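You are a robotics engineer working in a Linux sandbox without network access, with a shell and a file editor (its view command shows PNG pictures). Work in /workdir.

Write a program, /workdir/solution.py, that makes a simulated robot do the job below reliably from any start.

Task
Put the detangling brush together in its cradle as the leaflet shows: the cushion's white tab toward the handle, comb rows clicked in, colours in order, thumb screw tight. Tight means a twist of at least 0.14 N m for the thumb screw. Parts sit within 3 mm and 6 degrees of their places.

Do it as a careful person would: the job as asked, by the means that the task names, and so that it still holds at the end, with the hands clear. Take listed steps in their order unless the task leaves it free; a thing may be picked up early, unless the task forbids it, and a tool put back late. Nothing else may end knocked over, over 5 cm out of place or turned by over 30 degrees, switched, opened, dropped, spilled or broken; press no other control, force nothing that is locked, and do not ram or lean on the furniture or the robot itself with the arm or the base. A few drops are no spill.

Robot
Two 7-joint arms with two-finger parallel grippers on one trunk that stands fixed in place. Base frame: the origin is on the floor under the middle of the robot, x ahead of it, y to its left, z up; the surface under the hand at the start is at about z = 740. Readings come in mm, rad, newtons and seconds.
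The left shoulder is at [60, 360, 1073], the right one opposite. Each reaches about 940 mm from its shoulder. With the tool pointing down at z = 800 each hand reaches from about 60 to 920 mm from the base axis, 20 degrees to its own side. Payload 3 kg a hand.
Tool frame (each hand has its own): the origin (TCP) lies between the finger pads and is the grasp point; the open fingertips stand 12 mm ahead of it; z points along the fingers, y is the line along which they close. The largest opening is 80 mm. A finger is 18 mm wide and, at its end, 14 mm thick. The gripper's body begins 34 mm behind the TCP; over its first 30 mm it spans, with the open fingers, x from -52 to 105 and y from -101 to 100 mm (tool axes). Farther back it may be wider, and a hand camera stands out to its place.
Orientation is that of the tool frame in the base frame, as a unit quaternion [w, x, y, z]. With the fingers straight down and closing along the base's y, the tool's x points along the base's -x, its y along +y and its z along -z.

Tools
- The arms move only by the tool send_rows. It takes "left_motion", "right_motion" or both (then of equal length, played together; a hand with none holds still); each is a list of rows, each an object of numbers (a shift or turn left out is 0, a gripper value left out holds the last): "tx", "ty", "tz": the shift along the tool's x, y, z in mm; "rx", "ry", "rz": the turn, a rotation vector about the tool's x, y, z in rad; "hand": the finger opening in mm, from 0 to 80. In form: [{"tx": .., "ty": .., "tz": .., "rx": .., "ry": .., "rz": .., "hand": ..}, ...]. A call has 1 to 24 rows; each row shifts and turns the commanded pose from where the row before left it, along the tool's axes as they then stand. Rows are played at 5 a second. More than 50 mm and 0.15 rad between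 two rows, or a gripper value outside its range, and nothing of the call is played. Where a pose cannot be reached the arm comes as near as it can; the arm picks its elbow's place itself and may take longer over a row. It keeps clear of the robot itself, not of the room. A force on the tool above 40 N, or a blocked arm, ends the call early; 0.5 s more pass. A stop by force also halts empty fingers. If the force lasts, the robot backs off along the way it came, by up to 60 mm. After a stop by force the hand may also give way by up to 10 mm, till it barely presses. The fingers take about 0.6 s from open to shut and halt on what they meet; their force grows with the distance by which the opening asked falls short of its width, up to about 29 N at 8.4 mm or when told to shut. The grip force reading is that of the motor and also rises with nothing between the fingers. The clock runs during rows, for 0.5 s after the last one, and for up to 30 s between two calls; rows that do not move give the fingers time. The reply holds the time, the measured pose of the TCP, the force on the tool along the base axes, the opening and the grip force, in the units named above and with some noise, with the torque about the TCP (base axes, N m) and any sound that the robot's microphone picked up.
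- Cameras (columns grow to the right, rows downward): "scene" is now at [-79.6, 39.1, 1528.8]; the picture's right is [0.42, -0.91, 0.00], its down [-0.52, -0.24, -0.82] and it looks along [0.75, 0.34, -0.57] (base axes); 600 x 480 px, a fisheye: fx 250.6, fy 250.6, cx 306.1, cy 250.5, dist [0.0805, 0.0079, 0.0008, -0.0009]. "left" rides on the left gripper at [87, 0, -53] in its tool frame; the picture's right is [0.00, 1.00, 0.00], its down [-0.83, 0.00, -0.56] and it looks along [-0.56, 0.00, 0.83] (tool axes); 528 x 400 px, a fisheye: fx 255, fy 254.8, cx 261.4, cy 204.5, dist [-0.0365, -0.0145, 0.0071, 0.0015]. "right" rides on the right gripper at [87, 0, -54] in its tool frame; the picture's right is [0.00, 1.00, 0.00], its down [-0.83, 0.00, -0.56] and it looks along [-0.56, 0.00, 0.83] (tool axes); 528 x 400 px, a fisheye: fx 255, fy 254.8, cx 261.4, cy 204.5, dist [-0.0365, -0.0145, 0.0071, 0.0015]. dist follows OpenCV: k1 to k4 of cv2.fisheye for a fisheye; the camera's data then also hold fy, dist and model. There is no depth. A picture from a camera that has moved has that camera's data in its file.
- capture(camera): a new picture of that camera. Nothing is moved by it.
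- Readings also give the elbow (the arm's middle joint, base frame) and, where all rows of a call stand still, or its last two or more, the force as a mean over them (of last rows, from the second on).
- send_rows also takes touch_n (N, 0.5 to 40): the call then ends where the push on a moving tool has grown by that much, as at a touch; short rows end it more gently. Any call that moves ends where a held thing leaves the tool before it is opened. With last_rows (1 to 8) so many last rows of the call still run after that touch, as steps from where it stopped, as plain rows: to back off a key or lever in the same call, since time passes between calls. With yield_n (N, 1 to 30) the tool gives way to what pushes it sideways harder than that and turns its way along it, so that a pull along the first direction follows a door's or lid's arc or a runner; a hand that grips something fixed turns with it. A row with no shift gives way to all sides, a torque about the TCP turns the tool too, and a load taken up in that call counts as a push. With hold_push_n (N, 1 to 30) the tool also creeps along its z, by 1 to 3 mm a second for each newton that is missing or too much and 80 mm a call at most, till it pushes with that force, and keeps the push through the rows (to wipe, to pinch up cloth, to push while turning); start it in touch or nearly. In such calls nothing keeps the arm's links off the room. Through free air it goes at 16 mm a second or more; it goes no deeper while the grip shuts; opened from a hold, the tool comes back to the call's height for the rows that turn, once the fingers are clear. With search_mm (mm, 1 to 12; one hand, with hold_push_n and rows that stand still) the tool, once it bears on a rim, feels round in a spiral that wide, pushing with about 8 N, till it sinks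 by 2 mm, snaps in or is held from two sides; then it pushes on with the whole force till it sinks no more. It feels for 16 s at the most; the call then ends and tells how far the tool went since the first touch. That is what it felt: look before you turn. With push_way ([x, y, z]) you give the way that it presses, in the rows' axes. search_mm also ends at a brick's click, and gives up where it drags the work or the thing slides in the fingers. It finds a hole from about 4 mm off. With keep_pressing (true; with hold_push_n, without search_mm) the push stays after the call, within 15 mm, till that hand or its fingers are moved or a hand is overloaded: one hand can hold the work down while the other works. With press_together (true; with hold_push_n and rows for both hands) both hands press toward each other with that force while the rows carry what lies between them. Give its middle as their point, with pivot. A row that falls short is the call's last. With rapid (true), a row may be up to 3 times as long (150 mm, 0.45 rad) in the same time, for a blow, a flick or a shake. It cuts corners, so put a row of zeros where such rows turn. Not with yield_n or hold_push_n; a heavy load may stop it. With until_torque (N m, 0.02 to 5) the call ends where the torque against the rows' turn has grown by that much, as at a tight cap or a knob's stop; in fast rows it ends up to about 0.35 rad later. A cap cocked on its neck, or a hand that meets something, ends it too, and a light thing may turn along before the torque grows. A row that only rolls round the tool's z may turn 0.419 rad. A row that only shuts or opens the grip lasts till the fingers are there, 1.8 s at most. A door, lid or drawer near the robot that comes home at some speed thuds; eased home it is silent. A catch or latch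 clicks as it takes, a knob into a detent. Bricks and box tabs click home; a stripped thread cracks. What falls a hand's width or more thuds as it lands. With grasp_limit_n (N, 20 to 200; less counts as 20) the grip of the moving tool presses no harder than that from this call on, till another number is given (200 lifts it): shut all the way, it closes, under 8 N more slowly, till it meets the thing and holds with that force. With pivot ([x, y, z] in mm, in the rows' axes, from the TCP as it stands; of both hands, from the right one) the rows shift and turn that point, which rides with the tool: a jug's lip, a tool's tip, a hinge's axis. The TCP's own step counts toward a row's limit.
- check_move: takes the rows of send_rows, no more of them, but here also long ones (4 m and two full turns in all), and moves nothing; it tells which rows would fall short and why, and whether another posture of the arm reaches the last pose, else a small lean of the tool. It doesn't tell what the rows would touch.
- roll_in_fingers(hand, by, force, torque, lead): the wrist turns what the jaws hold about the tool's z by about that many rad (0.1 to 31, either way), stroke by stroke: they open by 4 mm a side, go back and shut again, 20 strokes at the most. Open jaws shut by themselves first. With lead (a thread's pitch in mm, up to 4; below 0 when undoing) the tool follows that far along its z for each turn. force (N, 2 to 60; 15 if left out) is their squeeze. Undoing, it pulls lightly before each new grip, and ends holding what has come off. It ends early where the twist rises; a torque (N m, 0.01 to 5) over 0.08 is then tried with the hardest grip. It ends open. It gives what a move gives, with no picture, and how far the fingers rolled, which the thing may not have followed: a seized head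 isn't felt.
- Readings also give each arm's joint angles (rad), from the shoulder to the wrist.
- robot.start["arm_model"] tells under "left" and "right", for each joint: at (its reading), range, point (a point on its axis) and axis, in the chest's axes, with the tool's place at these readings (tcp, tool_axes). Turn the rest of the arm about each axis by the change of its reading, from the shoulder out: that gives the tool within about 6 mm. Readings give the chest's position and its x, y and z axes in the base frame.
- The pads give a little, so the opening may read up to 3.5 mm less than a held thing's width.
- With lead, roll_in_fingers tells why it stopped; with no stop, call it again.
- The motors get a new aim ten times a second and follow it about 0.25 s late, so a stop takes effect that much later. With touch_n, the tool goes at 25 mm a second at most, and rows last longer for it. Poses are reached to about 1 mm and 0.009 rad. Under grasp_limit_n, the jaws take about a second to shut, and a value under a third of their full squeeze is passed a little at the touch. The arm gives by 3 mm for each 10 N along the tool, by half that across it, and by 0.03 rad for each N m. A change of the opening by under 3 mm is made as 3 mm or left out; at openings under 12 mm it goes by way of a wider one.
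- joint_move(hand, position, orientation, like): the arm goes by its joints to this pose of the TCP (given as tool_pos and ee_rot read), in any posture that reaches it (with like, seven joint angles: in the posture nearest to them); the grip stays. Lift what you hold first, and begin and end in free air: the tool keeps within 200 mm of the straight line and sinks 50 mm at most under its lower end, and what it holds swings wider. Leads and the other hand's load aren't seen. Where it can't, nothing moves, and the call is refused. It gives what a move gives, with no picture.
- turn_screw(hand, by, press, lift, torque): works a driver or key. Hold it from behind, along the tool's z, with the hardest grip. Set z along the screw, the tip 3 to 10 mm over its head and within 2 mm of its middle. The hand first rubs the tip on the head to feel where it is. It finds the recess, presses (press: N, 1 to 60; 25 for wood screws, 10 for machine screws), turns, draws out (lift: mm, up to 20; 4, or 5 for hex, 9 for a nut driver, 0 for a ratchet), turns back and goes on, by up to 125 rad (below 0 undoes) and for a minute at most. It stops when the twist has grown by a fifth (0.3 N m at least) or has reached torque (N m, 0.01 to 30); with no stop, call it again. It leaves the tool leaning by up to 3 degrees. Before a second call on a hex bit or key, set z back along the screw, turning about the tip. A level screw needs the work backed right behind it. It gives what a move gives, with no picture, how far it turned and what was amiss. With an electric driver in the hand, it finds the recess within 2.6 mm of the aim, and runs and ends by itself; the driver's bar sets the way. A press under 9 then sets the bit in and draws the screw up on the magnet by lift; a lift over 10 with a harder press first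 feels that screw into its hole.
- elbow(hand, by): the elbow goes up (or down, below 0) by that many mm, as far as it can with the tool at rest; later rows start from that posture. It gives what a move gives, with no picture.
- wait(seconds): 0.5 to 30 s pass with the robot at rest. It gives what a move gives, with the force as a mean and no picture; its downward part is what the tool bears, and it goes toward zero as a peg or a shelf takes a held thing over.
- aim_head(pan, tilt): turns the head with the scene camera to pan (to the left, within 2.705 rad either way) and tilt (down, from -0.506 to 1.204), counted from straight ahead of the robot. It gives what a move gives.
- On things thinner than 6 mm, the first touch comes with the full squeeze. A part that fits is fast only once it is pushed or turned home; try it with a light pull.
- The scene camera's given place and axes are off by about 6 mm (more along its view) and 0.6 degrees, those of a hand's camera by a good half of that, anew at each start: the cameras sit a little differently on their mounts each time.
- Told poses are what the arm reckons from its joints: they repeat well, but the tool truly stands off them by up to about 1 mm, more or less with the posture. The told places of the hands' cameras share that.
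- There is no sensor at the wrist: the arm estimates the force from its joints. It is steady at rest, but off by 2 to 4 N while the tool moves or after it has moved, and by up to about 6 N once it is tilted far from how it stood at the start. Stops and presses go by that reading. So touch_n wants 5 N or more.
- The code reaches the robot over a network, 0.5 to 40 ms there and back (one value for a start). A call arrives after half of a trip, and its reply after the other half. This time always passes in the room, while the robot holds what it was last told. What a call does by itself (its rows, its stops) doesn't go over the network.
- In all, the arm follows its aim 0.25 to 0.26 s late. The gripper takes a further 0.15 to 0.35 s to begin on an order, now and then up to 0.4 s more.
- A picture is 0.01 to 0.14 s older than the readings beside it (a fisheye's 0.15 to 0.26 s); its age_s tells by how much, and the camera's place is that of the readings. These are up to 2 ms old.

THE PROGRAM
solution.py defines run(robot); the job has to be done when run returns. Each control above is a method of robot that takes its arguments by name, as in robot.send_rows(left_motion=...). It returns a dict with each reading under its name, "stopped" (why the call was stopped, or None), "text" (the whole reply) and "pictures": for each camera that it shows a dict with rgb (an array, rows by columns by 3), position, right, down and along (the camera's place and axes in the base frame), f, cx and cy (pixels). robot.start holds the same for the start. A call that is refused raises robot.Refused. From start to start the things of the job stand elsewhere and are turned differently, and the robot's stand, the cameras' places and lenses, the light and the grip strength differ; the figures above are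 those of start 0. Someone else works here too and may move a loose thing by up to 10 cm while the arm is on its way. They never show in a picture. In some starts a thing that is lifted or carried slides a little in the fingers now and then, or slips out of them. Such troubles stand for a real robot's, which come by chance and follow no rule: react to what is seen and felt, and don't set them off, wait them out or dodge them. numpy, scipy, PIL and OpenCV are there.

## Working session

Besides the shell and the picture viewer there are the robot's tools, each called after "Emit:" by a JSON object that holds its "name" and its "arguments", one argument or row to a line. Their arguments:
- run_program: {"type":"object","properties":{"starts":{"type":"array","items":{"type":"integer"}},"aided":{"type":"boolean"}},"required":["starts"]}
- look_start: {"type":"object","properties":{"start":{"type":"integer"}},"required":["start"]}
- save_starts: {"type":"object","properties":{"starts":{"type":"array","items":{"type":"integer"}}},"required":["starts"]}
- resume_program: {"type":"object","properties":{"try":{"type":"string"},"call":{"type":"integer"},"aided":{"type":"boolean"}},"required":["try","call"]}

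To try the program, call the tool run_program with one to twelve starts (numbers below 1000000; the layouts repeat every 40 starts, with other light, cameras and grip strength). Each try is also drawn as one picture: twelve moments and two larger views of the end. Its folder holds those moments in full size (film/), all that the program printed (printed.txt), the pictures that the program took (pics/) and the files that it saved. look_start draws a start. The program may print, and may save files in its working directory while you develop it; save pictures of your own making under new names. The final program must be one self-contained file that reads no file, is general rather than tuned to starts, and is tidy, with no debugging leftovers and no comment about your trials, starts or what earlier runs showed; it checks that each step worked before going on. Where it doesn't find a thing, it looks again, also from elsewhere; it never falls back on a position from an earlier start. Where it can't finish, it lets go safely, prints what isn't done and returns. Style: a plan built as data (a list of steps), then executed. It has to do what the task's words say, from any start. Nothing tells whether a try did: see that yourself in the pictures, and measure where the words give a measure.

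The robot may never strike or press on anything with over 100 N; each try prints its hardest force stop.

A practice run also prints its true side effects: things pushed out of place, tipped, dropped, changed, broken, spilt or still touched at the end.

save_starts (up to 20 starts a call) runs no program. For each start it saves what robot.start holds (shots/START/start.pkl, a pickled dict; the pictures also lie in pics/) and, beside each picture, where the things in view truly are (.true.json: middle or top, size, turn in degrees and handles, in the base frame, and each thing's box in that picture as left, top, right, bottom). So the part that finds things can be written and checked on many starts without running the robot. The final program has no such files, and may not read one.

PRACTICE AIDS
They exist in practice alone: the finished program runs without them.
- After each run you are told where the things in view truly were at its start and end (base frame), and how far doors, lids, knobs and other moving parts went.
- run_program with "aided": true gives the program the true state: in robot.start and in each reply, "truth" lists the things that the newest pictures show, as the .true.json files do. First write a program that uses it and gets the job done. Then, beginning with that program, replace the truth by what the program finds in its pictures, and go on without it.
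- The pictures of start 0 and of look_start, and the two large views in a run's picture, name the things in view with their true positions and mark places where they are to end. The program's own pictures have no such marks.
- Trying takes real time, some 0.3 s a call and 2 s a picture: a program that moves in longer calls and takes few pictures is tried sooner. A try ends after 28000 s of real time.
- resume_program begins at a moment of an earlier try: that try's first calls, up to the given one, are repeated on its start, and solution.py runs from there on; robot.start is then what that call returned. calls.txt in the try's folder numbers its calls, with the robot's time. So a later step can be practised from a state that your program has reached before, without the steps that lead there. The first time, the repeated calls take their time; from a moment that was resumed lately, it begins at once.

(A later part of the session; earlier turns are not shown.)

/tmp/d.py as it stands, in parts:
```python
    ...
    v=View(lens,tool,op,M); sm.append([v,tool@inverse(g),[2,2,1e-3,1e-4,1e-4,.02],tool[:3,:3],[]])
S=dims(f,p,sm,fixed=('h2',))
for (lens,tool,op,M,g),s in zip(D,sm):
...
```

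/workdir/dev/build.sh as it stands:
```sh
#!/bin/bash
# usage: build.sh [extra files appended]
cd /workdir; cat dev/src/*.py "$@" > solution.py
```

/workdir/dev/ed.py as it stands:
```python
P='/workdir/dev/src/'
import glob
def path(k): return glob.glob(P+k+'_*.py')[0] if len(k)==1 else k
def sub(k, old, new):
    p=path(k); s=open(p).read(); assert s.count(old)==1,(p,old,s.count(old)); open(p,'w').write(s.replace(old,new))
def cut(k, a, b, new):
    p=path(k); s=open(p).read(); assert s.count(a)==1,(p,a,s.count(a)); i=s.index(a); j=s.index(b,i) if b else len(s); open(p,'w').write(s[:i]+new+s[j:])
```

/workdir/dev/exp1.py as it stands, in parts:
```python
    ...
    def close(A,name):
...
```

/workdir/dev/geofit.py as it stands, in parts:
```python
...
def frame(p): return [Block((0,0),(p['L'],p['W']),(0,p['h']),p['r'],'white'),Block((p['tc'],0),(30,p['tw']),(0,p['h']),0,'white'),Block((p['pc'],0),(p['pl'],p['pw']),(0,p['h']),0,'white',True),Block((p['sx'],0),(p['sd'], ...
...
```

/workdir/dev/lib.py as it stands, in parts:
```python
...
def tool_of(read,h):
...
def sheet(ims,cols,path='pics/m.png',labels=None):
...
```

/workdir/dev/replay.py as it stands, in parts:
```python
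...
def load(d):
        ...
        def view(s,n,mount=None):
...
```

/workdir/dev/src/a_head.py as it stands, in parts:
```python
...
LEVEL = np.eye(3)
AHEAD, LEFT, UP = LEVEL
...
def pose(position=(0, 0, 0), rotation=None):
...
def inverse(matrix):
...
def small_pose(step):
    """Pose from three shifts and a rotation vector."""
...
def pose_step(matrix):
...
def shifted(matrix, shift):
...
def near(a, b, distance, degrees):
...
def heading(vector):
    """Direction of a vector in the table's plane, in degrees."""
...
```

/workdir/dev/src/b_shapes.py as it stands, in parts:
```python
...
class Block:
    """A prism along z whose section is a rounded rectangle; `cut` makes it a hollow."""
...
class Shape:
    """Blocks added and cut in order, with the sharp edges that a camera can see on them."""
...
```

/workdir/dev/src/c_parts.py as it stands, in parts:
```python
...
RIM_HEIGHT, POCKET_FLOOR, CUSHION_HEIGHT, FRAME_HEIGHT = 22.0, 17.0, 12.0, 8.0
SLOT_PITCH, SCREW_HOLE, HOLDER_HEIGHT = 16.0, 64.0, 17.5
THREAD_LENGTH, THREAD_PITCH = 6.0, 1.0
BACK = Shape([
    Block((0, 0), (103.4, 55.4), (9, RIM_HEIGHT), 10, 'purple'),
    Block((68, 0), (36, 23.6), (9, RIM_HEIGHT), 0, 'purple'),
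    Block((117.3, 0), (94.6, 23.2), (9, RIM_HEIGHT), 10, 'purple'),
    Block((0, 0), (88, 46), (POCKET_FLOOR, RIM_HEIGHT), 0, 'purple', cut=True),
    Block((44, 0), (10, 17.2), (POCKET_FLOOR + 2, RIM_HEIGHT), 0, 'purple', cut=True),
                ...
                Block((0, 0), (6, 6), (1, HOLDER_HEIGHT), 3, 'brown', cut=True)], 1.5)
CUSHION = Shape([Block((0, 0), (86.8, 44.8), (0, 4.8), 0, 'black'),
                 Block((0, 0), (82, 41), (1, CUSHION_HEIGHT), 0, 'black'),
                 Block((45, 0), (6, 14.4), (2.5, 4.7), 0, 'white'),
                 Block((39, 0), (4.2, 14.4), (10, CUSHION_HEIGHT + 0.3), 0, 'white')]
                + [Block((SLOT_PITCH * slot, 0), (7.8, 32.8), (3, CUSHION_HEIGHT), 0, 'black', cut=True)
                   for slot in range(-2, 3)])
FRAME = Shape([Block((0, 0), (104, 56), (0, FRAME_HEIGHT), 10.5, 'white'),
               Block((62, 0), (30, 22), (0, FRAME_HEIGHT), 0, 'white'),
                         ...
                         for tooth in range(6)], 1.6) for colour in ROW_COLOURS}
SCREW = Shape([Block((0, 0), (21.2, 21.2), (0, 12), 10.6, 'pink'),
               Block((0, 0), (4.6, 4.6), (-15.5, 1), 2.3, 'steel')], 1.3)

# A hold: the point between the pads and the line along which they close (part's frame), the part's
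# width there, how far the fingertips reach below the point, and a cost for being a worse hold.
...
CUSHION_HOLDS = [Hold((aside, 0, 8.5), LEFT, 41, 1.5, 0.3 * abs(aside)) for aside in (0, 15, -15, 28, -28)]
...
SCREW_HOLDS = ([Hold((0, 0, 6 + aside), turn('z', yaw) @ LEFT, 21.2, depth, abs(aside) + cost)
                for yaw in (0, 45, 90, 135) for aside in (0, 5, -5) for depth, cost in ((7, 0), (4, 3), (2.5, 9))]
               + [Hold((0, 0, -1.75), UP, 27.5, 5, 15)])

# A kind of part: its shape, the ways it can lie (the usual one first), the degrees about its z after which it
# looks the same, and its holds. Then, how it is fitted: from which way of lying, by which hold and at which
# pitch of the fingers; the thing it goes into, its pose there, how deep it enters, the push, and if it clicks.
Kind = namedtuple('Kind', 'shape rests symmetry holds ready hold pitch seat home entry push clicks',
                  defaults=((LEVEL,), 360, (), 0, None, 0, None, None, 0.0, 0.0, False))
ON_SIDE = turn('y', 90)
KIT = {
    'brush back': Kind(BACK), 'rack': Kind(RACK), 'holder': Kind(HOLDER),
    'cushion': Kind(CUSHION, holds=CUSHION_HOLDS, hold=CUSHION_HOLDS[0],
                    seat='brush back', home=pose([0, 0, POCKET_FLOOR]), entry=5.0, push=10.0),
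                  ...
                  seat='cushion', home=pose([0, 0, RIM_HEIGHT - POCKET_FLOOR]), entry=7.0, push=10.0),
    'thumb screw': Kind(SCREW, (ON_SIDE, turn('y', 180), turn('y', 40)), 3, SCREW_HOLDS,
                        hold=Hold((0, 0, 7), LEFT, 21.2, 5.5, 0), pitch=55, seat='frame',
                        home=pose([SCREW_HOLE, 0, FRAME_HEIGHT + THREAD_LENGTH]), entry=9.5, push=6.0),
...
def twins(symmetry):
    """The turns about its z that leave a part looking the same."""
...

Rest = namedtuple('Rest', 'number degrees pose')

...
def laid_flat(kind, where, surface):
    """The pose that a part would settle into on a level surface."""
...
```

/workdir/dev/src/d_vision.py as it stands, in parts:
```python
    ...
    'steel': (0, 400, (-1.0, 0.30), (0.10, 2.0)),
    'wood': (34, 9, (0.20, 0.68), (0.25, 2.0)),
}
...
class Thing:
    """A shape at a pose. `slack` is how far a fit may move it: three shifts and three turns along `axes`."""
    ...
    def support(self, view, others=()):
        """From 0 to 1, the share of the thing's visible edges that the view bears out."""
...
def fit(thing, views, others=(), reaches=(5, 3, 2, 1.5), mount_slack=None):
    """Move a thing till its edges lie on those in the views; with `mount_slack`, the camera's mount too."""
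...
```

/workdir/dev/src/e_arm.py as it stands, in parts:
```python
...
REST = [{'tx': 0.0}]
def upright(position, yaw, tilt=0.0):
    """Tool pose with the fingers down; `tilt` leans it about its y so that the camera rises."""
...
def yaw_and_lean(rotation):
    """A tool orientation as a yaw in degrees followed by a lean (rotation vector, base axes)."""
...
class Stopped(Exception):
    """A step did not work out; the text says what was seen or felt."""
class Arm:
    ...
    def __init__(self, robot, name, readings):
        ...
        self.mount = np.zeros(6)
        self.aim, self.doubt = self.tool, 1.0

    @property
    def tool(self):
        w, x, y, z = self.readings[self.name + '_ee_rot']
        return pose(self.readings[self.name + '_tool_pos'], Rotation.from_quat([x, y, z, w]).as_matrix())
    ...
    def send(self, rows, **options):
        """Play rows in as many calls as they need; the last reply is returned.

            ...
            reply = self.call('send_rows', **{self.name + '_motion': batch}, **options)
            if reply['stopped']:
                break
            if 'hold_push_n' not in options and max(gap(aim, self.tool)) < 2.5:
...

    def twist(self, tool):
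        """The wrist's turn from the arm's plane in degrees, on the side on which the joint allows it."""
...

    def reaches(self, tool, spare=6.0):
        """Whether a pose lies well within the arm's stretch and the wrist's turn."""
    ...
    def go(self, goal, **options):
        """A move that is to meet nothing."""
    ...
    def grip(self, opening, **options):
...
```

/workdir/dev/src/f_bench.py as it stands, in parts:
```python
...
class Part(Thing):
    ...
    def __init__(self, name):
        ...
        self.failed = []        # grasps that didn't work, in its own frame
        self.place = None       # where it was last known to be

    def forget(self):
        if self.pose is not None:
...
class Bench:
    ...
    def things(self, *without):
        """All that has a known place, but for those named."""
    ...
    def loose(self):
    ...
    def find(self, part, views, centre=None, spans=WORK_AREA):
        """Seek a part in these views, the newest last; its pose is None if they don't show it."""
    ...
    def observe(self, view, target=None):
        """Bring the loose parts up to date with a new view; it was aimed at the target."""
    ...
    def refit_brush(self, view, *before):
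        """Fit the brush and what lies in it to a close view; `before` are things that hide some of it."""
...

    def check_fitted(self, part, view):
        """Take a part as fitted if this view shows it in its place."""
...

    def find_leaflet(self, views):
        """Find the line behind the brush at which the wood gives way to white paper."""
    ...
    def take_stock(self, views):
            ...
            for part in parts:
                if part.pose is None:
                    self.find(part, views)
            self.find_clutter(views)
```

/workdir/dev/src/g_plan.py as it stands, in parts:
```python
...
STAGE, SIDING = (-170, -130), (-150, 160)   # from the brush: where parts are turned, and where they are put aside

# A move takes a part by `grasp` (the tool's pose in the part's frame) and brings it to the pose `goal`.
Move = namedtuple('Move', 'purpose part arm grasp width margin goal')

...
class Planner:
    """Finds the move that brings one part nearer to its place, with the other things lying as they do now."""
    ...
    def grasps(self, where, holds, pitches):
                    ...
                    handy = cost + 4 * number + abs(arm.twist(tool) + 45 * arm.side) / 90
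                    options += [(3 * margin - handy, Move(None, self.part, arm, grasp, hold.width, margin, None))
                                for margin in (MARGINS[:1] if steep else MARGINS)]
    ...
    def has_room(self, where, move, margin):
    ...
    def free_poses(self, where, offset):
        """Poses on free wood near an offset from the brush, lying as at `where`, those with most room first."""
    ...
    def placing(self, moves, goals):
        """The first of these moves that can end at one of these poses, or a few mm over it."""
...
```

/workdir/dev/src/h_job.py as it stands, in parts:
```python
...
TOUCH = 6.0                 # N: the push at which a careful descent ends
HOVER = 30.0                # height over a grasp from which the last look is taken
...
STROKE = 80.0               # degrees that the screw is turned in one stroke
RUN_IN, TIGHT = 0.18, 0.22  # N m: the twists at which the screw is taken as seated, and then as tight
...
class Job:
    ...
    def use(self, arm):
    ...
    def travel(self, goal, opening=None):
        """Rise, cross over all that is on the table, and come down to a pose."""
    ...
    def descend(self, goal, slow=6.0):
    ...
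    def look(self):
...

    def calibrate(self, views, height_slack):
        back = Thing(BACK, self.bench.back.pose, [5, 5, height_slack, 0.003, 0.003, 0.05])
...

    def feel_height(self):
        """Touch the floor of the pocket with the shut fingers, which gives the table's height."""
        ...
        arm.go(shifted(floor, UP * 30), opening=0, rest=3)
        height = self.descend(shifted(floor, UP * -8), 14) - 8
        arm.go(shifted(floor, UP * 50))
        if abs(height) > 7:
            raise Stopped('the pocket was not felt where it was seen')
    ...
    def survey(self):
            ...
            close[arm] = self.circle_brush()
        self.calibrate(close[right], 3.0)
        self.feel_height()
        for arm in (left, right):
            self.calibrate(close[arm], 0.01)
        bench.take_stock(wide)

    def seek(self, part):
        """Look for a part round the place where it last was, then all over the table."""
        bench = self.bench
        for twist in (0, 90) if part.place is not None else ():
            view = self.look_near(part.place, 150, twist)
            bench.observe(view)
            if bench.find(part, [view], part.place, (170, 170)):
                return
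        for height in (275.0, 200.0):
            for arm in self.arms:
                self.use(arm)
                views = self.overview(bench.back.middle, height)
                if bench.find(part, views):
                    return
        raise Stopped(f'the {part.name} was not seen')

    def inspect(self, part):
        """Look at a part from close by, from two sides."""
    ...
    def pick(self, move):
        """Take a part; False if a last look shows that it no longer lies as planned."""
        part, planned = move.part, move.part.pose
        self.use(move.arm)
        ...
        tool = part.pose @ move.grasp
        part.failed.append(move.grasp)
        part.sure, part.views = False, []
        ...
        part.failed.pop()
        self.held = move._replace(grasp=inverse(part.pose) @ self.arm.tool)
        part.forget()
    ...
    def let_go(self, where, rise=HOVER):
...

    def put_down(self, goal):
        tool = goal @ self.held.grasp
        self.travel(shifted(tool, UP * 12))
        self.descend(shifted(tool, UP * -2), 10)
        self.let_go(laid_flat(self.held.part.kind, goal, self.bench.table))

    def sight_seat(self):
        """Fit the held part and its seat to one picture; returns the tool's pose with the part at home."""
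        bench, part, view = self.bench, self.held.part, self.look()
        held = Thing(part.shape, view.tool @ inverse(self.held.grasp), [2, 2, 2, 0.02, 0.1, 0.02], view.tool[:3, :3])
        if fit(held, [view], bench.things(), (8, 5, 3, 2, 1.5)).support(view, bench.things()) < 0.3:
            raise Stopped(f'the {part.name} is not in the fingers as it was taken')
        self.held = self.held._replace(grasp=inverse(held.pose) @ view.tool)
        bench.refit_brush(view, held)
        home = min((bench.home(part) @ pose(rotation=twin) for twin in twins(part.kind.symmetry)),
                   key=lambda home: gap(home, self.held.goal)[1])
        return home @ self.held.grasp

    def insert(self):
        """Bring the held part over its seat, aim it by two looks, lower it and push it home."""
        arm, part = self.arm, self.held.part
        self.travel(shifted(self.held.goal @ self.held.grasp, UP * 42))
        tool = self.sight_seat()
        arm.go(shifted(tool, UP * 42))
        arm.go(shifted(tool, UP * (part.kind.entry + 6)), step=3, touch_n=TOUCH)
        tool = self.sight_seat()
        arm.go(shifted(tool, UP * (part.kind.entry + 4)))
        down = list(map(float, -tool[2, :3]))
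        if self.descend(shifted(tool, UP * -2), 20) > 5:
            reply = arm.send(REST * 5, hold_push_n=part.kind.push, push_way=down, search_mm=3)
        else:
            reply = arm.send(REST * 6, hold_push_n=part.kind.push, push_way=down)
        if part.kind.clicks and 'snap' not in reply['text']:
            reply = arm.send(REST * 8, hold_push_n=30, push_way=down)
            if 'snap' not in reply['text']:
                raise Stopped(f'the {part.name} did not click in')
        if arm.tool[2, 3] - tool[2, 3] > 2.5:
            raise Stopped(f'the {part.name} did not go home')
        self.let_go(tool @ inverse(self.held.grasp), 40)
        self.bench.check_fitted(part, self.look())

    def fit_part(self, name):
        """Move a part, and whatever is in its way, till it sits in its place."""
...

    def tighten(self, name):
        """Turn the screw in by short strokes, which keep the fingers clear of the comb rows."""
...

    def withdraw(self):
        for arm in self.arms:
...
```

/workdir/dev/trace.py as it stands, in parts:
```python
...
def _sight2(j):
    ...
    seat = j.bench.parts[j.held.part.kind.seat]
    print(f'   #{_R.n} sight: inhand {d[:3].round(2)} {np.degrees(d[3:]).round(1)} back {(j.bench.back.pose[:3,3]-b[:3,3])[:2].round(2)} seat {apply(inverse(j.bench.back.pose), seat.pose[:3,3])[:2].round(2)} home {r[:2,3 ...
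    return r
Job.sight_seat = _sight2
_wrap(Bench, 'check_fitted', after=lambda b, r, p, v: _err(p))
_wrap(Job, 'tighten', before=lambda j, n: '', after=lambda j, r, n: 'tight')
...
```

```bash
cd /workdir && ls runs/018_start2/ && grep -n "sight\|check_fitted\|hold_push" runs/018_start2/printed.txt | sed 's/, .stops so far.*//' | cut -c1-190 | sed -n 12,50p; ./py - <<'E' 2>&1 | tail -12
from replay import *
R=load('018_start2'); L=R.log
T={}
for l in L:
    for o in l[2].get('truth') or []:
        if o['name'] not in T or T[o['name']][-1]!=o['centre']: T.setdefault(o['name'],[]).append(o['centre'])
for k,v in T.items(): print(k,v[0],v[-3:])
E
```

```text
calls.txt
film
film.png
log.pkl
pics
printed.txt
solution.py
41:      #174 send_rows {'hold_push_n': 10.0} [592.1, -32.2, 777.0] F [-2.8, 0.5, 10.9] op 38.7 []
42:   #178 check_fitted -> cushion [591.9 -33.  763.7] r0/0  err [-0.1  2.   0.7] ttilt 0
52:   #228 sight: inhand [-0.9   0.06  2.88] [-0.2  4.  -0. ] back [ 0.05 -0.49] seat [0.51 0.57] home [592.1   1.5] z 786.7
53:   #232 sight: inhand [ 0.01 -0.21  0.91] [-0.2 -1.4 -0. ] back [ 0.01 -0.01] seat [0.59 0.58] home [592.2   0.8] z 787.6
55:      #235 send_rows {'hold_push_n': 24.0} [592.0, 1.6, 786.9] F [-10.9, -5.1, 22.0] op 35.8 ['heard: snap']
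56:   #239 check_fitted -> red row [592.6   0.2 777. ] r1/0  err [ 0.6  0.2 -0. ] ttilt 0
68:   #304 sight: inhand [-0.95 -0.21  0.44] [-0.  -0.5 -0.1] back [0.1  0.09] seat [0.21 0.56] home [592.  -16.7] z 784.1
69:   #308 sight: inhand [ 0.32 -0.27  0.06] [-0.1  1.1  0.1] back [-0.14 -0.05] seat [0.27 0.55] home [592.1 -16. ] z 784.2
71:      #311 send_rows {'hold_push_n': 24.0} [592.1, -15.7, 783.5] F [-8.5, -4.8, 24.3] op 35.8 ['heard: snap'
72:   #315 check_fitted -> orange row [592.5 -15.5 776.9] r1/0  err [ 0.5  0.5 -0.1] ttilt 0
81:   #370 sight: inhand [-0.25 -0.08  2.56] [ 0.   1.9 -0.1] back [-0.04 -0.3 ] seat [0.27 0.41] home [591.9 -31.8] z 786.4
82:   #374 sight: inhand [ 0.59  0.33 -0.06] [ 0.  -1.1  0. ] back [0.32 0.14] seat [0.29 0.53] home [592.  -31.5] z 786.3
84:      #377 send_rows {'hold_push_n': 24.0, 'search_mm': 3} [589.7, -33.4, 786.4] F [-3.2, -1.4, 4.4] op 35.8 ['the right tool went since the first touch: [-2.7, -2.1, -1.2]', 'heard: snap
85:   #381 check_fitted -> yellow row [592.7 -31.6 776.9] r1/0  err [ 2.7  1.4 -0.1] ttilt 0
101:   #463 sight: inhand [-1.23 -0.05  0.58] [-0.1  1.1  0.5] back [-1.51 -0.79] seat [0.63 0.48] home [590.7 -49.2] z 783.4
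102:   #467 sight: inhand [ 0.97  0.58 -0.91] [ 0.2 -0.3  0.4] back [0.24 0.1 ] seat [ 0.69 -0.21] home [589.8 -48.3] z 782.5
104:      #470 send_rows {'hold_push_n': 24.0} [591.3, -47.7, 783.0] F [-3.2, -1.8, 23.4] op 36.2 ['heard: snap'
105:   #474 check_fitted -> green row [590.6 -48.7 776.8] r1/0  err [ 0.6 -1.7 -0.2] ttilt 0
115:   #524 sight: inhand [-0.93  0.32  0.32] [-0.2  1.3  0.4] back [-0.01  0.87] seat [ 0.5 -0.1] home [590.5 -64.1] z 783.8
116:   #528 sight: inhand [ 0.6   0.45 -0.38] [ 0.1 -2.7  0.1] back [-0.01 -0.21] seat [ 0.24 -0.24] home [590.  -64.5] z 783.3
118:      #531 send_rows {'hold_push_n': 24.0} [591.1, -63.9, 783.1] F [-5.5, -1.9, 23.1] op 36.2 ['heard: snap'
119:   #535 check_fitted -> blue row [590.7 -63.6 776.7] r1/0  err [-0.3 -0.6 -0.3] ttilt 0
122:   #549 sight: inhand [ 0.26 -0.4  -0.07] [-0.3  0.   0.1] back [ 0.27 -0.49] seat [0. 0.] home [590.8 -36.7] z 776.8
123:   #553 sight: inhand [-0.33 -0.02  0.27] [0.2 0.1 0.1] back [-0.06  0.11] seat [0. 0.] home [590.6 -36.2] z 777.1
124:      #556 send_rows {'hold_push_n': 10.0} [591.1, -35.6, 776.7] F [-2.3, -1.2, 9.9] op 55.0 ['stops so far: 1, the hardest at 40 N']
125:   #560 check_fitted -> frame [591.1 -44.3 766.5] r0/0  err [ 0.1 -0.3  0.5] ttilt 0
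142:    tool = self.sight_seat()
143:  File "solution.py", line 1576, in _sight2
144:    g = j.held.grasp; b = j.bench.back.pose; r = _sight(j); d = pose_step(j.held.grasp @ inverse(g))
146:  File "solution.py", line 1416, in sight_seat
thumb screw [783.0, 1.0, 751.0] [[419.0, -162.0, 806.0], [591.0, -96.0, 817.0], [590.0, -96.0, 841.0]]
thumb nut [566.0, -372.0, 747.0] [[626.0, -372.0, 747.0], [566.0, -372.0, 747.0], [626.0, -372.0, 747.0]]
hair towel [701.0, 339.0, 761.0] [[701.0, 339.0, 761.0]]
brush back [591.0, -88.0, 755.0] [[592.0, -88.0, 755.0], [591.0, -89.0, 755.0], [591.0, -88.0, 755.0]]
crank [723.0, -363.0, 759.0] [[723.0, -363.0, 759.0]]
mill stand [631.0, -502.0, 810.0] [[631.0, -502.0, 810.0]]
bridge bar [746.0, -502.0, 745.0] [[746.0, -502.0, 745.0]]
leaflet [926.0, -33.0, 873.0] [[926.0, -33.0, 873.0], [933.0, -622.0, 873.0], [926.0, -33.0, 873.0]]
coarse sieve [566.0, -652.0, 753.0] [[566.0, -652.0, 753.0]]
mini blender base [739.0, 547.0, 782.0] [[739.0, 547.0, 782.0]]
fine sieve [656.0, -652.0, 753.0] [[656.0, -652.0, 753.0]]
catch cup [746.0, -652.0, 769.0] [[746.0, -652.0, 769.0]]
```

```bash
cd /workdir && grep -A3 "pick fit.*screw" runs/018_start[0234]/printed.txt | cut -c1-190; grep -n capture runs/018_start2/calls.txt | tail -3
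```

```text
runs/018_start0/printed.txt:#494 t792 pick fit right w21.2 m5.0 lean 55 thumb screw [ 420.2 -161.3  750.5] r0/0  err [-2.8 -0.3 -0.5] ttilt 90
runs/018_start0/printed.txt-   #503 pick -> op 20.8
runs/018_start0/printed.txt-   #507 sight: inhand [ 0.04 -1.08  0.31] [-0.1 -0.3  0. ] back [0.45 0.26] seat [0.49 0.21] home [ 589.6 -104.5] z 787.5
runs/018_start0/printed.txt-   #511 sight: inhand [ 0.17 -0.23  0.18] [-0.   0.7 -0. ] back [-0.19 -0.69] seat [0. 0.] home [ 590.3 -104.4] z 787.8
--
runs/018_start2/printed.txt:#583 t902 pick fit right w21.2 m5.0 lean 55 thumb screw [ 421.2 -161.6  751. ] r0/0  err [ 2.2 -0.6 -0. ] ttilt 90
runs/018_start2/printed.txt-   #592 pick -> op 20.8
runs/018_start2/printed.txt-set the thumb screw in its hole: the thumb screw is not in the fingers as it was taken
runs/018_start2/printed.txt-#596 t921 recover op 20.8 held True
--
runs/018_start3/printed.txt:#657 t1022 pick fit right w21.2 m5.0 lean 55 thumb screw [ 471.5 -210.1  750.7] r0/0  err [-2.5  1.9 -0.3] ttilt 90
runs/018_start3/printed.txt-   #666 pick -> op 20.6
runs/018_start3/printed.txt-   #670 sight: inhand [-0.05  0.67  0.9 ] [ 0.1  1.9 -0. ] back [0.51 0.83] seat [ 0.52 -0.54] home [ 641.  -152.6] z 789.0
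runs/018_start3/printed.txt-   #674 sight: inhand [ 0.55 -0.5  -0.02] [-0.1 -0.2  0. ] back [-0.2  -0.32] seat [1.01 0.02] home [ 641.3 -152.9] z 788.9
--
runs/018_start4/printed.txt:#530 t814 pick fit right w21.2 m5.0 lean 55 thumb screw [ 421.3 -161.   750.7] r0/0  err [-0.7 -1.  -0.3] ttilt 90
runs/018_start4/printed.txt-   #540 pick -> op 20.8
runs/018_start4/printed.txt-   #544 sight: inhand [-0.01  0.26 -0.18] [-0.1  0.2  0. ] back [0.98 0.84] seat [ 0.33 -0.71] home [ 591.6 -102.8] z 788.3
runs/018_start4/printed.txt-   #548 sight: inhand [0.47 0.31 0.21] [-0.1 -0.5  0. ] back [-0.26  0.07] seat [0.5  0.78] home [ 591.3 -102.5] z 788.5
572:572 881.7 s capture
588:588 908.5 s capture
596:596 920.8 s capture
```

```bash
cd /workdir && cat > /tmp/a.py <<'E'
from replay import *
ims=[];raw=[]
for d,n in (('018_start0',507),('018_start2',596),('018_start3',670),('018_start4',544)):
    R=load(d); v=R.view(n)
    a=v.lens['rgb'][...,::-1]; b=np.clip(v.rgb[...,::-1],0,255).astype(np.uint8)
    ims.append(cv2.resize(np.vstack([a[120:330,160:370],b[120:330,160:370]]),None,fx=1.6,fy=1.6))
    print(d, v.hsv[215:235,250:272].reshape(-1,3).mean(0).round(2), v.rgb[215:235,250:272].reshape(-1,3).mean(0).round())
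sheet(ims,4)
E
./py /tmp/a.py
```

```text
018_start0 [170.55   0.46   0.41] [65. 82. 91.]
018_start2 [141.14   0.42   0.4 ] [80. 81. 75.]
018_start3 [142.18   0.34   0.41] [88. 86. 86.]
018_start4 [134.48   0.42   0.51] [106. 102.  97.]
```

View /workdir/pics/m.png

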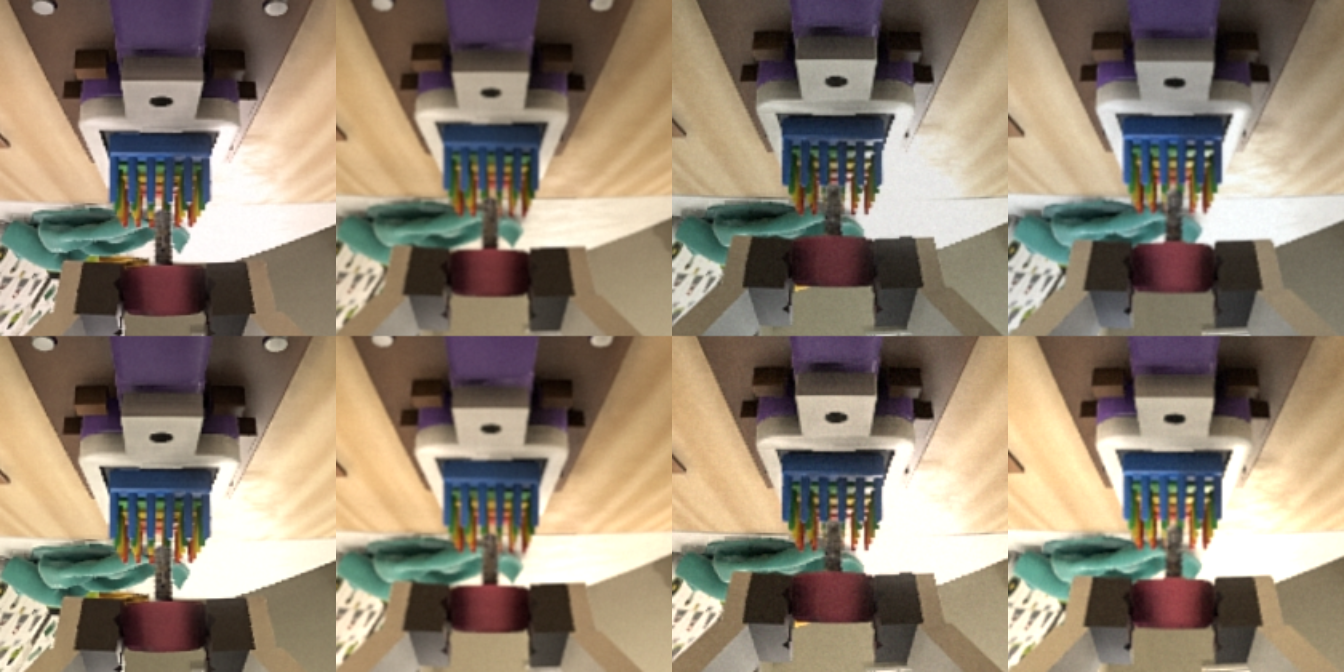

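```bash
cd /workdir && cat > /tmp/a.py <<'E'
from replay import *
for d,n,(u,v0) in (('018_start0',507,(262,300)),('018_start2',596,(256,290)),('018_start3',670,(260,283)),('018_start4',544,(264,288))):
    R=load(d); v=R.view(n)
    print(d,'knob',[v.hsv[v0,u+k].round(2).tolist() for k in (-20,-10,0,10,20)]); print('   shank',[v.hsv[v0-28,u+k].round(2).tolist() for k in (-3,0,3)])
E
./py /tmp/a.py | sed 's/00000[0-9]*//g; s/99999[0-9]*//g'
cat > /tmp/d2.py <<'E'
exec(open('/tmp/d.py').read().replace("fixed=('h2',)","fixed=('h2','t0','z0')").replace("t0=2.5","t0=2.0"))
E
./py /tmp/d2.py | head -1
```

```text
018_start0 knob [[351.9599914550781, 0.61, 0.18], [357.1000061035156, 0.51, 0.40], [357.5199890136719, 0.52, 0.44], [359.1400146484375, 0.51, 0.40], [1.5, 0.50, 0.15]]
   shank [[33.91999816894531, 0.31, 0.25], [32.52000045776367, 0.23, 0.40], [33.970001220703125, 0.23, 0.31]]
018_start2 knob [[354.8399963378906, 0.61, 0.18], [0.20, 0.54, 0.41], [0.38, 0.54, 0.5], [0.05, 0.56, 0.37], [358.54998779296875, 0.68, 0.14]]
   shank [[37.04999923706055, 0.28, 0.37], [31.8799991607666, 0.37, 0.36], [41.619998931884766, 0.2, 0.34]]
018_start3 knob [[355.8299865722656, 0.55, 0.17], [0.81, 0.50, 0.37], [357.8999938964844, 0.51, 0.44], [356.69000244140625, 0.54, 0.4], [4.739999771118164, 0.46, 0.20]]
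   shank [[36.5, 0.15, 0.27], [22.459999084472656, 0.2, 0.31], [34.970001220703125, 0.28, 0.23]]
018_start4 knob [[352.239990234375, 0.56, 0.20], [355.1499938964844, 0.54, 0.47], [358.4599914550781, 0.54, 0.61], [359.3699951171875, 0.55, 0.47], [359.29998779296875, 0.56, 0.18]]
   shank [[26.75, 0.28, 0.36], [31.690000534057617, 0.25, 0.34], [90.31999969482422, 0.12, 0.28]]
{'L': 86.96, 'W': 43.25, 'z0': 0.0, 'h1': 4.86, 'L2': 82.23, 'W2': 39.43, 'h2': 12.0, 'tc': 46.24, 'tw': 14.33, 't0': 2.0, 't1': 6.07, 'mc': 39.6, 'ml': 4.5, 'mw': 14.66, 'sw': 7.36, 'sl': 31.85}
```

```bash
cd /workdir && grep -n -B4 -A6 "fell short" runs/018_start4/printed.txt | cut -c1-200; cat > /tmp/a.py <<'E'
from replay import *
import sys
R=load(sys.argv[1]); L=R.log
for n in range(int(sys.argv[2]),int(sys.argv[3])+1):
    name,a,r=L[n]
    if name=='capture': print(n,'capture'); continue
    h=a.get('hand') or ('left' if 'left_motion' in a else 'right')
    rows=a.get(h+'_motion',[{}])
    y,l=yaw_and_lean(tool_of(r,h)[:3,:3])
    extra=[l[:170] for l in r['text'].split('\n') if l and not l.startswith(('left_','right_','time_s','chest','head pan','left joints','right joints','stops so'))]
    print(n,h[0],name[:4],len(rows),[round(v,1) for v in list(rows[0].values())[:3]],{k:v for k,v in a.items() if 'motion' not in k and k!='push_way'},r['time_s'],r[h+'_tool_pos'],f'y{y:.0f} l{np.degrees(np.linalg.norm(l)):.0f}',r[h+'_contact_force'],r[h+'_opening'],extra or '', r[h+'_joint angles'] if len(sys.argv)>4 else '')
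E
cp /tmp/a.py dev/calls.py
```

```text
91-   #491 sight: inhand [-1.14  0.32  0.26] [ 0.3 -0.2 -0.4] back [0.1  0.07] seat [-0.42  0.52] home [592.  -34.8] z 776.3
92-   #495 sight: inhand [-0.25 -0.01  0.46] [0.2 0.3 0.2] back [0.02 0.36] seat [ 0. -0.] home [591.5 -34.7] z 776.7
93-      #498 send_rows {'hold_push_n': 10.0} [591.5, -35.1, 776.1] F [-2.2, 0.1, 10.0] op 54.8 []
94-   #502 check_fitted -> frame [591.4 -43.6 766.3] r0/0  err [ 0.4 -0.6  0.3] ttilt 0
95:set the thumb screw in its hole: the hand fell short of its pose
96-#505 t777 recover op 79.9 held False
97-   #514 inspect -> thumb screw [777.3 -52.  750.7] r0/0 ov 0.80 sup 0.68 nv2 err [ 0.3  0.  -0.3] ttilt 90
98-#514 t786 pick shift right w21.2 m5.0 lean 0 thumb screw [777.3 -52.  750.7] r0/0 ov 0.80 sup 0.68 nv2 err [ 0.3  0.  -0.3] ttilt 90
99-   #523 pick -> op 20.8
100-      #528 send_rows {'touch_n': 6.0} [418.1, -153.9, 755.6] F [0.4, -1.0, 1.0] op 20.8 ['stopped in row 10 (right hand): TOUCH']
101-#530 t814 pick fit right w21.2 m5.0 lean 55 thumb screw [ 421.3 -161.   750.7] r0/0  err [-0.7 -1.  -0.3] ttilt 90
```

```bash
cd /workdir && ./py dev/calls.py 018_start4 499 510 j | cut -c1-400
```

```text
499 l send 3 [64.0] {} 766.4 [591.3, -35.0, 776.1] y-90 l0 [-0.5, -1.2, 0.4] 64.0  [-0.154, 1.127, 0.956, 1.658, -1.096, 0.981, -0.353]
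500 l send 4 [0.0, 0.0, -10.0] {} 767.7 [591.0, -35.0, 812.1] y-90 l0 [0.0, -1.0, 0.1] 64.0  [-0.182, 1.063, 0.995, 1.689, -1.054, 1.007, -0.36]
501 l send 2 [0.0] {} 768.6 [591.1, -35.1, 811.9] y-90 l0 [-0.1, -1.2, 0.2] 64.0  [-0.18, 1.063, 0.995, 1.689, -1.054, 1.007, -0.36]
502 capture
503 l send 2 [-0.0, 0.4, -44.1] {} 769.7 [592.2, -34.3, 900.2] y-90 l1 [-0.8, -1.1, -0.9] 64.0  [-0.253, 0.949, 1.122, 1.707, -0.955, 1.122, -0.4]
504 l send 13 [37.4, -18.3, -11.7] {} 773.6 [349.2, 447.9, 1052.2] y0 l0 [-0.8, -1.2, 0.1] 64.0  [-2.457, 1.183, 2.307, 2.752, -0.764, 1.459, 0.401]
505 r send 14 [-30.3, 28.7, 16.6] {} 777.3 [774.2, -47.8, 817.9] y24 l1 [-0.3, -0.7, -0.7] 79.9  [-2.299, -1.304, 2.25, 0.939, 0.913, 1.241, -0.293]
506 r send 3 [0.1, -0.0, -8.3] {} 778.4 [774.1, -47.0, 842.6] y24 l1 [0.5, 0.3, 0.5] 79.9  [-2.286, -1.267, 2.232, 0.956, 0.908, 1.267, -0.297]
507 r send 1 [-2.9, -2.1, 22.0] {} 779.3 [777.8, -49.0, 821.2] y24 l0 [0.9, -0.1, 0.6] 79.9  [-2.3, -1.302, 2.244, 0.939, 0.927, 1.232, -0.3]
508 r send 2 [0.0] {} 780.2 [777.6, -48.9, 820.9] y24 l0 [-0.2, -0.2, 0.5] 79.9  [-2.299, -1.302, 2.244, 0.942, 0.925, 1.232, -0.3]
509 capture
510 r send 1 [-0.0, 0.0, -7.7] {} 781.7 [777.5, -48.6, 828.4] y24 l0 [0.0, -1.5, -0.7] 79.9  [-2.295, -1.292, 2.239, 0.946, 0.923, 1.241, -0.3]
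```

```bash
cd /workdir && cp -r dev/src dev/src_v1 && cat > /tmp/e.py <<'E'
from ed import *
# --- shapes in the fingers
cut('c',"CUSHION = Shape(","FRAME = Shape(",'''CUSHION, CUSHION_GRIPPED = (         # the fingers squash its rubber a little
    Shape([Block((0, 0), (87, 45 * squash), (0, 4.9), 0, 'black'),
           Block((0, 0), (82.2, 41 * squash), (1, CUSHION_HEIGHT), 0, 'black'),
           Block((45.4, 0), (6, 14.4), (2.4, 5.2), 0, 'white'),
           Block((39.4, 0), (4.4, 14.6), (10, CUSHION_HEIGHT + 0.3), 0, 'white')]
          + [Block((SLOT_PITCH * slot, 0), (7.5, 33 * squash), (3, CUSHION_HEIGHT), 0, 'black', cut=True)
             for slot in range(-2, 3)]) for squash in (1.0, 0.96))
''')
cut('c',"SCREW = Shape(","# A hold:",'''SCREW, SCREW_GRIPPED = (             # the hand's shadow changes its colours
    Shape([Block((0, 0), (21.2, 21.2), (0, 12), 10.6, knob), Block((0, 0), (4.6, 4.6), (-15.5, 1), 2.3, shank)], 1.3)
    for knob, shank in (('pink', 'steel'), ('shaded pink', 'shaded steel')))

''')
cut('c',"# A kind of part:","ON_SIDE =",'''# A kind of part: its shape, the ways it can lie (the usual one first), the degrees about its z after which it
# looks the same, its holds, and its shape in the fingers if that differs. Then, how it is fitted: from which way
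# of lying, by which hold and at which pitch of the fingers; the thing it goes into, its pose there, how deep it
# enters, the push, and whether it clicks.
Kind = namedtuple('Kind', 'shape rests symmetry holds gripped ready hold pitch seat home entry push clicks',
                  defaults=((LEVEL,), 360, (), None, 0, None, 0, None, None, 0.0, 0.0, False))
''')
sub('c',"Kind(CUSHION, holds=CUSHION_HOLDS, hold","Kind(CUSHION, holds=CUSHION_HOLDS, gripped=CUSHION_GRIPPED, hold")
sub('c',"3, SCREW_HOLDS,\n","3, SCREW_HOLDS, SCREW_GRIPPED,\n")
sub('c',"Rest = namedtuple(",'''def nearest_twin(kind, where, other):
    """Of the poses in which a part looks as it does at `where`, the one that is turned most like `other`."""
    turns = twins(kind.symmetry)
    return where @ pose(rotation=turns[(turns * (where[:3, :3].T @ other[:3, :3])).sum((1, 2)).argmax()])


Rest = namedtuple(''')
sub('d',"""    'wood': (34""","""    'shaded pink': (-10, 22, (0.24, 0.85), (0.03, 2.0)),
    'shaded steel': (0, 400, (-1.0, 0.45), (0.10, 0.62)),
    'wood': (34""")
# --- arm: let it arrive, and keep what was heard
cut('e',"            if reply['stopped']:\n                break","    def twist",'''            if reply['stopped'] or 'hold_push_n' in options:
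                break
            if not near(aim, self.tool, 2.5, 2.5):      # the arm may still be on its way
                self.call('send_rows', **{self.name + '_motion': REST * 3})
            if near(aim, self.tool, 2.5, 2.5):
                gain = doubt / (doubt + 1)
                self.aim, self.doubt = aim @ small_pose(gain * pose_step(inverse(aim) @ self.tool)), gain
        return reply

''')
sub('e',"""        self.aim, self.doubt = self.tool, 1.0

    @property
    def tool""","""        self.aim, self.doubt = self.tool, 1.0
        self.clicks = 0     # how many snaps have been heard

    @property
    def tool""")
sub('e',"""        self.aim, self.doubt = self.tool, 1.0
        return reply""","""        self.aim, self.doubt = self.tool, 1.0
        self.clicks += any(line.startswith('heard') and 'snap' in line for line in reply['text'].splitlines())
        return reply""")
# --- bench
cut('f',"    def check_fitted(","    def find_leaflet",'''    def sits(self, part, view):
        """Whether a view shows a part at the pose that it is believed to have."""
        others = self.things(part)
        seen = fit(Thing(part.shape, part.pose, [2, 2, 2, 0.05, 0.05, 0.05]), [view], others, (4, 2.5, 1.5))
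        return seen.support(view, others) > 0.3 and near(seen.pose, part.pose, 3, 5)

''')
sub('f',"""        self.place = None       # where it was last known to be
""","""        self.place = None       # where it was last known to be
        self.missing = False    # whether a search for it was in vain
""")
# --- job
sub('g',"'purpose part arm grasp width margin goal')","'purpose part arm grasp width margin origin goal')")
sub('g',"# A move takes a part by `grasp` (the tool's pose in the part's frame) and brings it to the pose `goal`.","# A move takes a part by `grasp` (the tool's pose in the part's frame) from the pose `origin` to the pose `goal`.")
sub('g',"""Move(None, self.part, arm, grasp, hold.width, margin, None))""","""Move(None, self.part, arm, grasp, hold.width, margin, where, None))""")
cut('h',"    def calibrate(","    def feel_height",'''    def calibrate(self, views):
        """Fit the brush's pose and a camera's mount to its views; returns how well they then agree."""
        back = Thing(BACK, self.bench.back.pose, [8, 8, 0.01, 0.003, 0.003, 0.05])
        fit(back, views, reaches=(16, 12, 8, 5, 3, 2, 1.5, 1.5), mount_slack=[4, 4, 4, 0.008, 0.008, 0.008])
        self.bench.back.pose = back.pose
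        return np.mean([back.support(view) for view in views])

''')
sub('h',"height = self.descend(shifted(floor, UP * -8), 14) - 8","height = self.descend(shifted(floor, UP * -12), 22) - 12")
sub('h',"if abs(height) > 7:","if abs(height) > 10:")
sub('h',"""        self.calibrate(close[right], 3.0)
        self.feel_height()
        for arm in (left, right):
            self.calibrate(close[arm], 0.01)
""","""        if self.calibrate(close[right]) > 0.25:
            self.feel_height()
        if min(self.calibrate(close[arm]) for arm in (left, right)) < 0.4:
            raise Stopped('the close views of the brush do not agree')
""")
cut('h',"    def seek(","    def inspect",'''    def seek(self, part):
        """Look for a part round the place where it last was, then all over the table; True if it is found."""
        bench = self.bench
        for twist in (0, 90) if part.place is not None else ():
            view = self.look_near(part.place, 150, twist)
            bench.observe(view)
            if bench.find(part, [view], part.place, (170, 170)):
                return True
        for height, arm in product((275.0, 200.0), self.arms):
            self.use(arm)
            if bench.find(part, self.overview(bench.back.middle, height)):
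                return True
        return False

''')
cut('h',"        part, planned = move.part","        part.failed.append",'''        part, planned = move.part, move.origin @ move.grasp
        self.use(move.arm)
        self.travel(shifted(planned, UP * HOVER), move.width + 2 * move.margin)
        self.bench.observe(self.look(), part)
        if part.pose is None:
            return False
        where = nearest_twin(part.kind, part.pose, move.origin)
        tool = where @ move.grasp
        if not (near(tool, planned, 3, 6) and Planner(self.bench, self.arms, part).has_room(where, move, move.margin - 1)):
            return False
''')
sub('h',"move._replace(grasp=inverse(part.pose) @ self.arm.tool)","move._replace(grasp=inverse(where) @ self.arm.tool)")
cut('h',"    def put_down(","    def fit_part(",'''    def put_down(self, goal):
        """Lay the held part on the table; one that is to stand is lowered till it touches."""
        tool = goal @ self.held.grasp
        self.travel(shifted(tool, UP * 14))
        self.descend(shifted(tool, UP * (-1.0 if self.held.purpose == 'tip' else 0.6)), 12)
        self.let_go(laid_flat(self.held.part.kind, goal, self.bench.table))

    def sight_seat(self):
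        """Fit the held part and its seat to one picture; returns the part's pose at home."""
        bench, part, view = self.bench, self.held.part, self.look()
        held = Thing(part.kind.gripped or part.shape, view.tool @ inverse(self.held.grasp),
                     [2, 2, 2, 0.02, 0.1, 0.02], view.tool[:3, :3])
        if fit(held, [view], bench.things(), (8, 5, 3, 2, 1.5)).support(view, bench.things()) < 0.3:
            raise Stopped(f'the {part.name} is not in the fingers as it was taken')
        self.held = self.held._replace(grasp=inverse(held.pose) @ view.tool)
        bench.refit_brush(view, held)
        return nearest_twin(part.kind, bench.home(part), self.held.goal)

    def push_home(self, tool):
        """Lower the held part into its seat and press it, feeling round for the seat if it bears on the rim."""
        arm, part, clicks = self.arm, self.held.part, self.arm.clicks
        on_rim = self.descend(shifted(tool, UP * -2), 20) - 2 > part.kind.entry / 2
        plain = {'hold_push_n': part.kind.push}
        for push in [plain] * (not on_rim) + [{**plain, 'search_mm': 3}] + [{'hold_push_n': 30}] * part.kind.clicks:
            arm.send(REST * 6, push_way=list(map(float, -tool[2, :3])), **push)
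            if arm.clicks > clicks if part.kind.clicks else arm.tool[2, 3] < tool[2, 3] + 2:
                return
        raise Stopped(f'the {part.name} did not ' + ('click in' if part.kind.clicks else 'go home'))

    def insert(self):
        """Bring the held part over its seat, aim it by two looks, push it home and see that it sits."""
        arm, part = self.arm, self.held.part
        self.travel(shifted(self.held.goal @ self.held.grasp, UP * 42))
        tool = self.sight_seat() @ self.held.grasp
        arm.go(shifted(tool, UP * 42))
        arm.go(shifted(tool, UP * (part.kind.entry + 6)), step=3, touch_n=TOUCH)
        home = self.sight_seat()
        tool = home @ self.held.grasp
        arm.go(shifted(tool, UP * (part.kind.entry + 4)))
        self.push_home(tool)
        self.let_go(home, 40)
        part.sure = part.fitted = (self.bench.sits(part, self.look())
                                   or self.bench.sits(part, self.look_near(part.middle, 70, 75)))
        if not part.fitted:
            raise Stopped(f'the {part.name} does not sit in its place')

''')
sub('h',"""            if part.pose is None:
                self.seek(part)
            if not part.sure:
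""","""            for other in self.bench.loose():
                if other.pose is None and (other is part or not other.missing):
                    other.missing = not self.seek(other)
            if part.missing:
                raise Stopped(f'the {name} was not seen')
            if not part.sure:
""")
cut('h',"    def tighten(","    def withdraw(",'''    def screw_gap(self, screw):
        """How far a picture shows the screw's knob over the frame."""
        view = self.look()
        screw.slack = np.array([1, 1, 4, 1e-3, 1e-3, 1e-3])
        if fit(screw, [view], self.bench.things(screw), (8, 5, 3, 2, 1.5)).support(view, self.bench.things(screw)) < 0.3:
            raise Stopped(f'the {screw.name} is not seen in its hole')
        return screw.pose[2, 3] - self.bench.home(screw)[2, 3] + THREAD_LENGTH

    def tighten(self, name):
        """Turn the screw in by short strokes, which keep the fingers clear of the comb rows."""
        screw, yaw = self.bench.parts[name], heading(self.bench.back.pose[:3, 0]) + 180 + STROKE / 2
        seated = upright(self.bench.home(screw)[:3, 3] + UP * (16 - THREAD_LENGTH), yaw)
        self.use(next(arm for arm in self.arms if arm.reaches(seated)))
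        self.travel(shifted(seated, UP * 30), 33)
        left = min(self.screw_gap(screw), THREAD_LENGTH)
        self.arm.go(shifted(seated, UP * left), step=2, touch_n=TOUCH)
        twists = [RUN_IN, TIGHT]
        while twists and left > -THREAD_LENGTH:
            self.arm.go(shifted(seated, UP * max(left, 0.0)), opening=33)
            reply = self.arm.call('roll_in_fingers', hand=self.arm.name, by=float(np.radians(STROKE)), force=15,
                                  torque=twists[0], lead=THREAD_PITCH)
            if 'twist at the wrist rose' in reply['text']:
                twists.pop(0)
            left -= THREAD_PITCH * STROKE / 360
        screw.pose[2, 3] = self.bench.home(screw)[2, 3] - THREAD_LENGTH + max(left, 0.0)
        self.arm.go(shifted(self.arm.aim, UP * 20), step=10)
        self.arm.go(shifted(seated, UP * 30))
        if self.screw_gap(screw) > 2 or twists:
            raise Stopped(f'the {name} is not down and tight')

    def lay_back(self):
        """Lay the held part down on a free place, as it lay when it was taken."""
        move = self.held
        planner = Planner(self.bench, self.arms, move.part)
        move = planner.placing([move], planner.free_poses(move.origin, STAGE) + [move.origin])
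        self.put_down(move.goal if move else self.held.origin)

    def recover(self):
        """After a step went wrong: rise clear, and lay down what the hand still holds."""
        arm = self.arm
        arm.move(shifted(arm.aim, UP * 25), step=10)
        try:
            if self.held and arm.opening > self.held.width - 6:
                self.lay_back()
        except (Stopped, self.robot.Refused) as trouble:
            print(f'laying a part down: {trouble}')
        if self.held:
            self.held.part.place, self.held = np.append(arm.tool[:2, 3], self.bench.table), None
            arm.grip(min(arm.opening + 8, 80))
            arm.move(shifted(arm.aim, UP * HOVER), step=10)

''')
sub('dev/trace.py',"_wrap(Bench, 'check_fitted', after=lambda b, r, p, v: _err(p))","_wrap(Bench, 'sits', after=lambda b, r, p, v: f'{r} ' + _err(p))\n_wrap(Job, 'screw_gap', after=lambda j, r, p: f'{r:.1f} ' + _err(p))\n_wrap(Job, 'calibrate', after=lambda j, r, v: f'{r:.2f}')")
sub('dev/trace.py',"home {r[:2,3].round(1)} z {r[2,3]:.1f}","home {(r@j.held.grasp)[:3,3].round(1)}")
E
./py /tmp/e.py && dev/build.sh dev/trace.py && python3 -c "import solution" && echo ok
```

```text
ok
```

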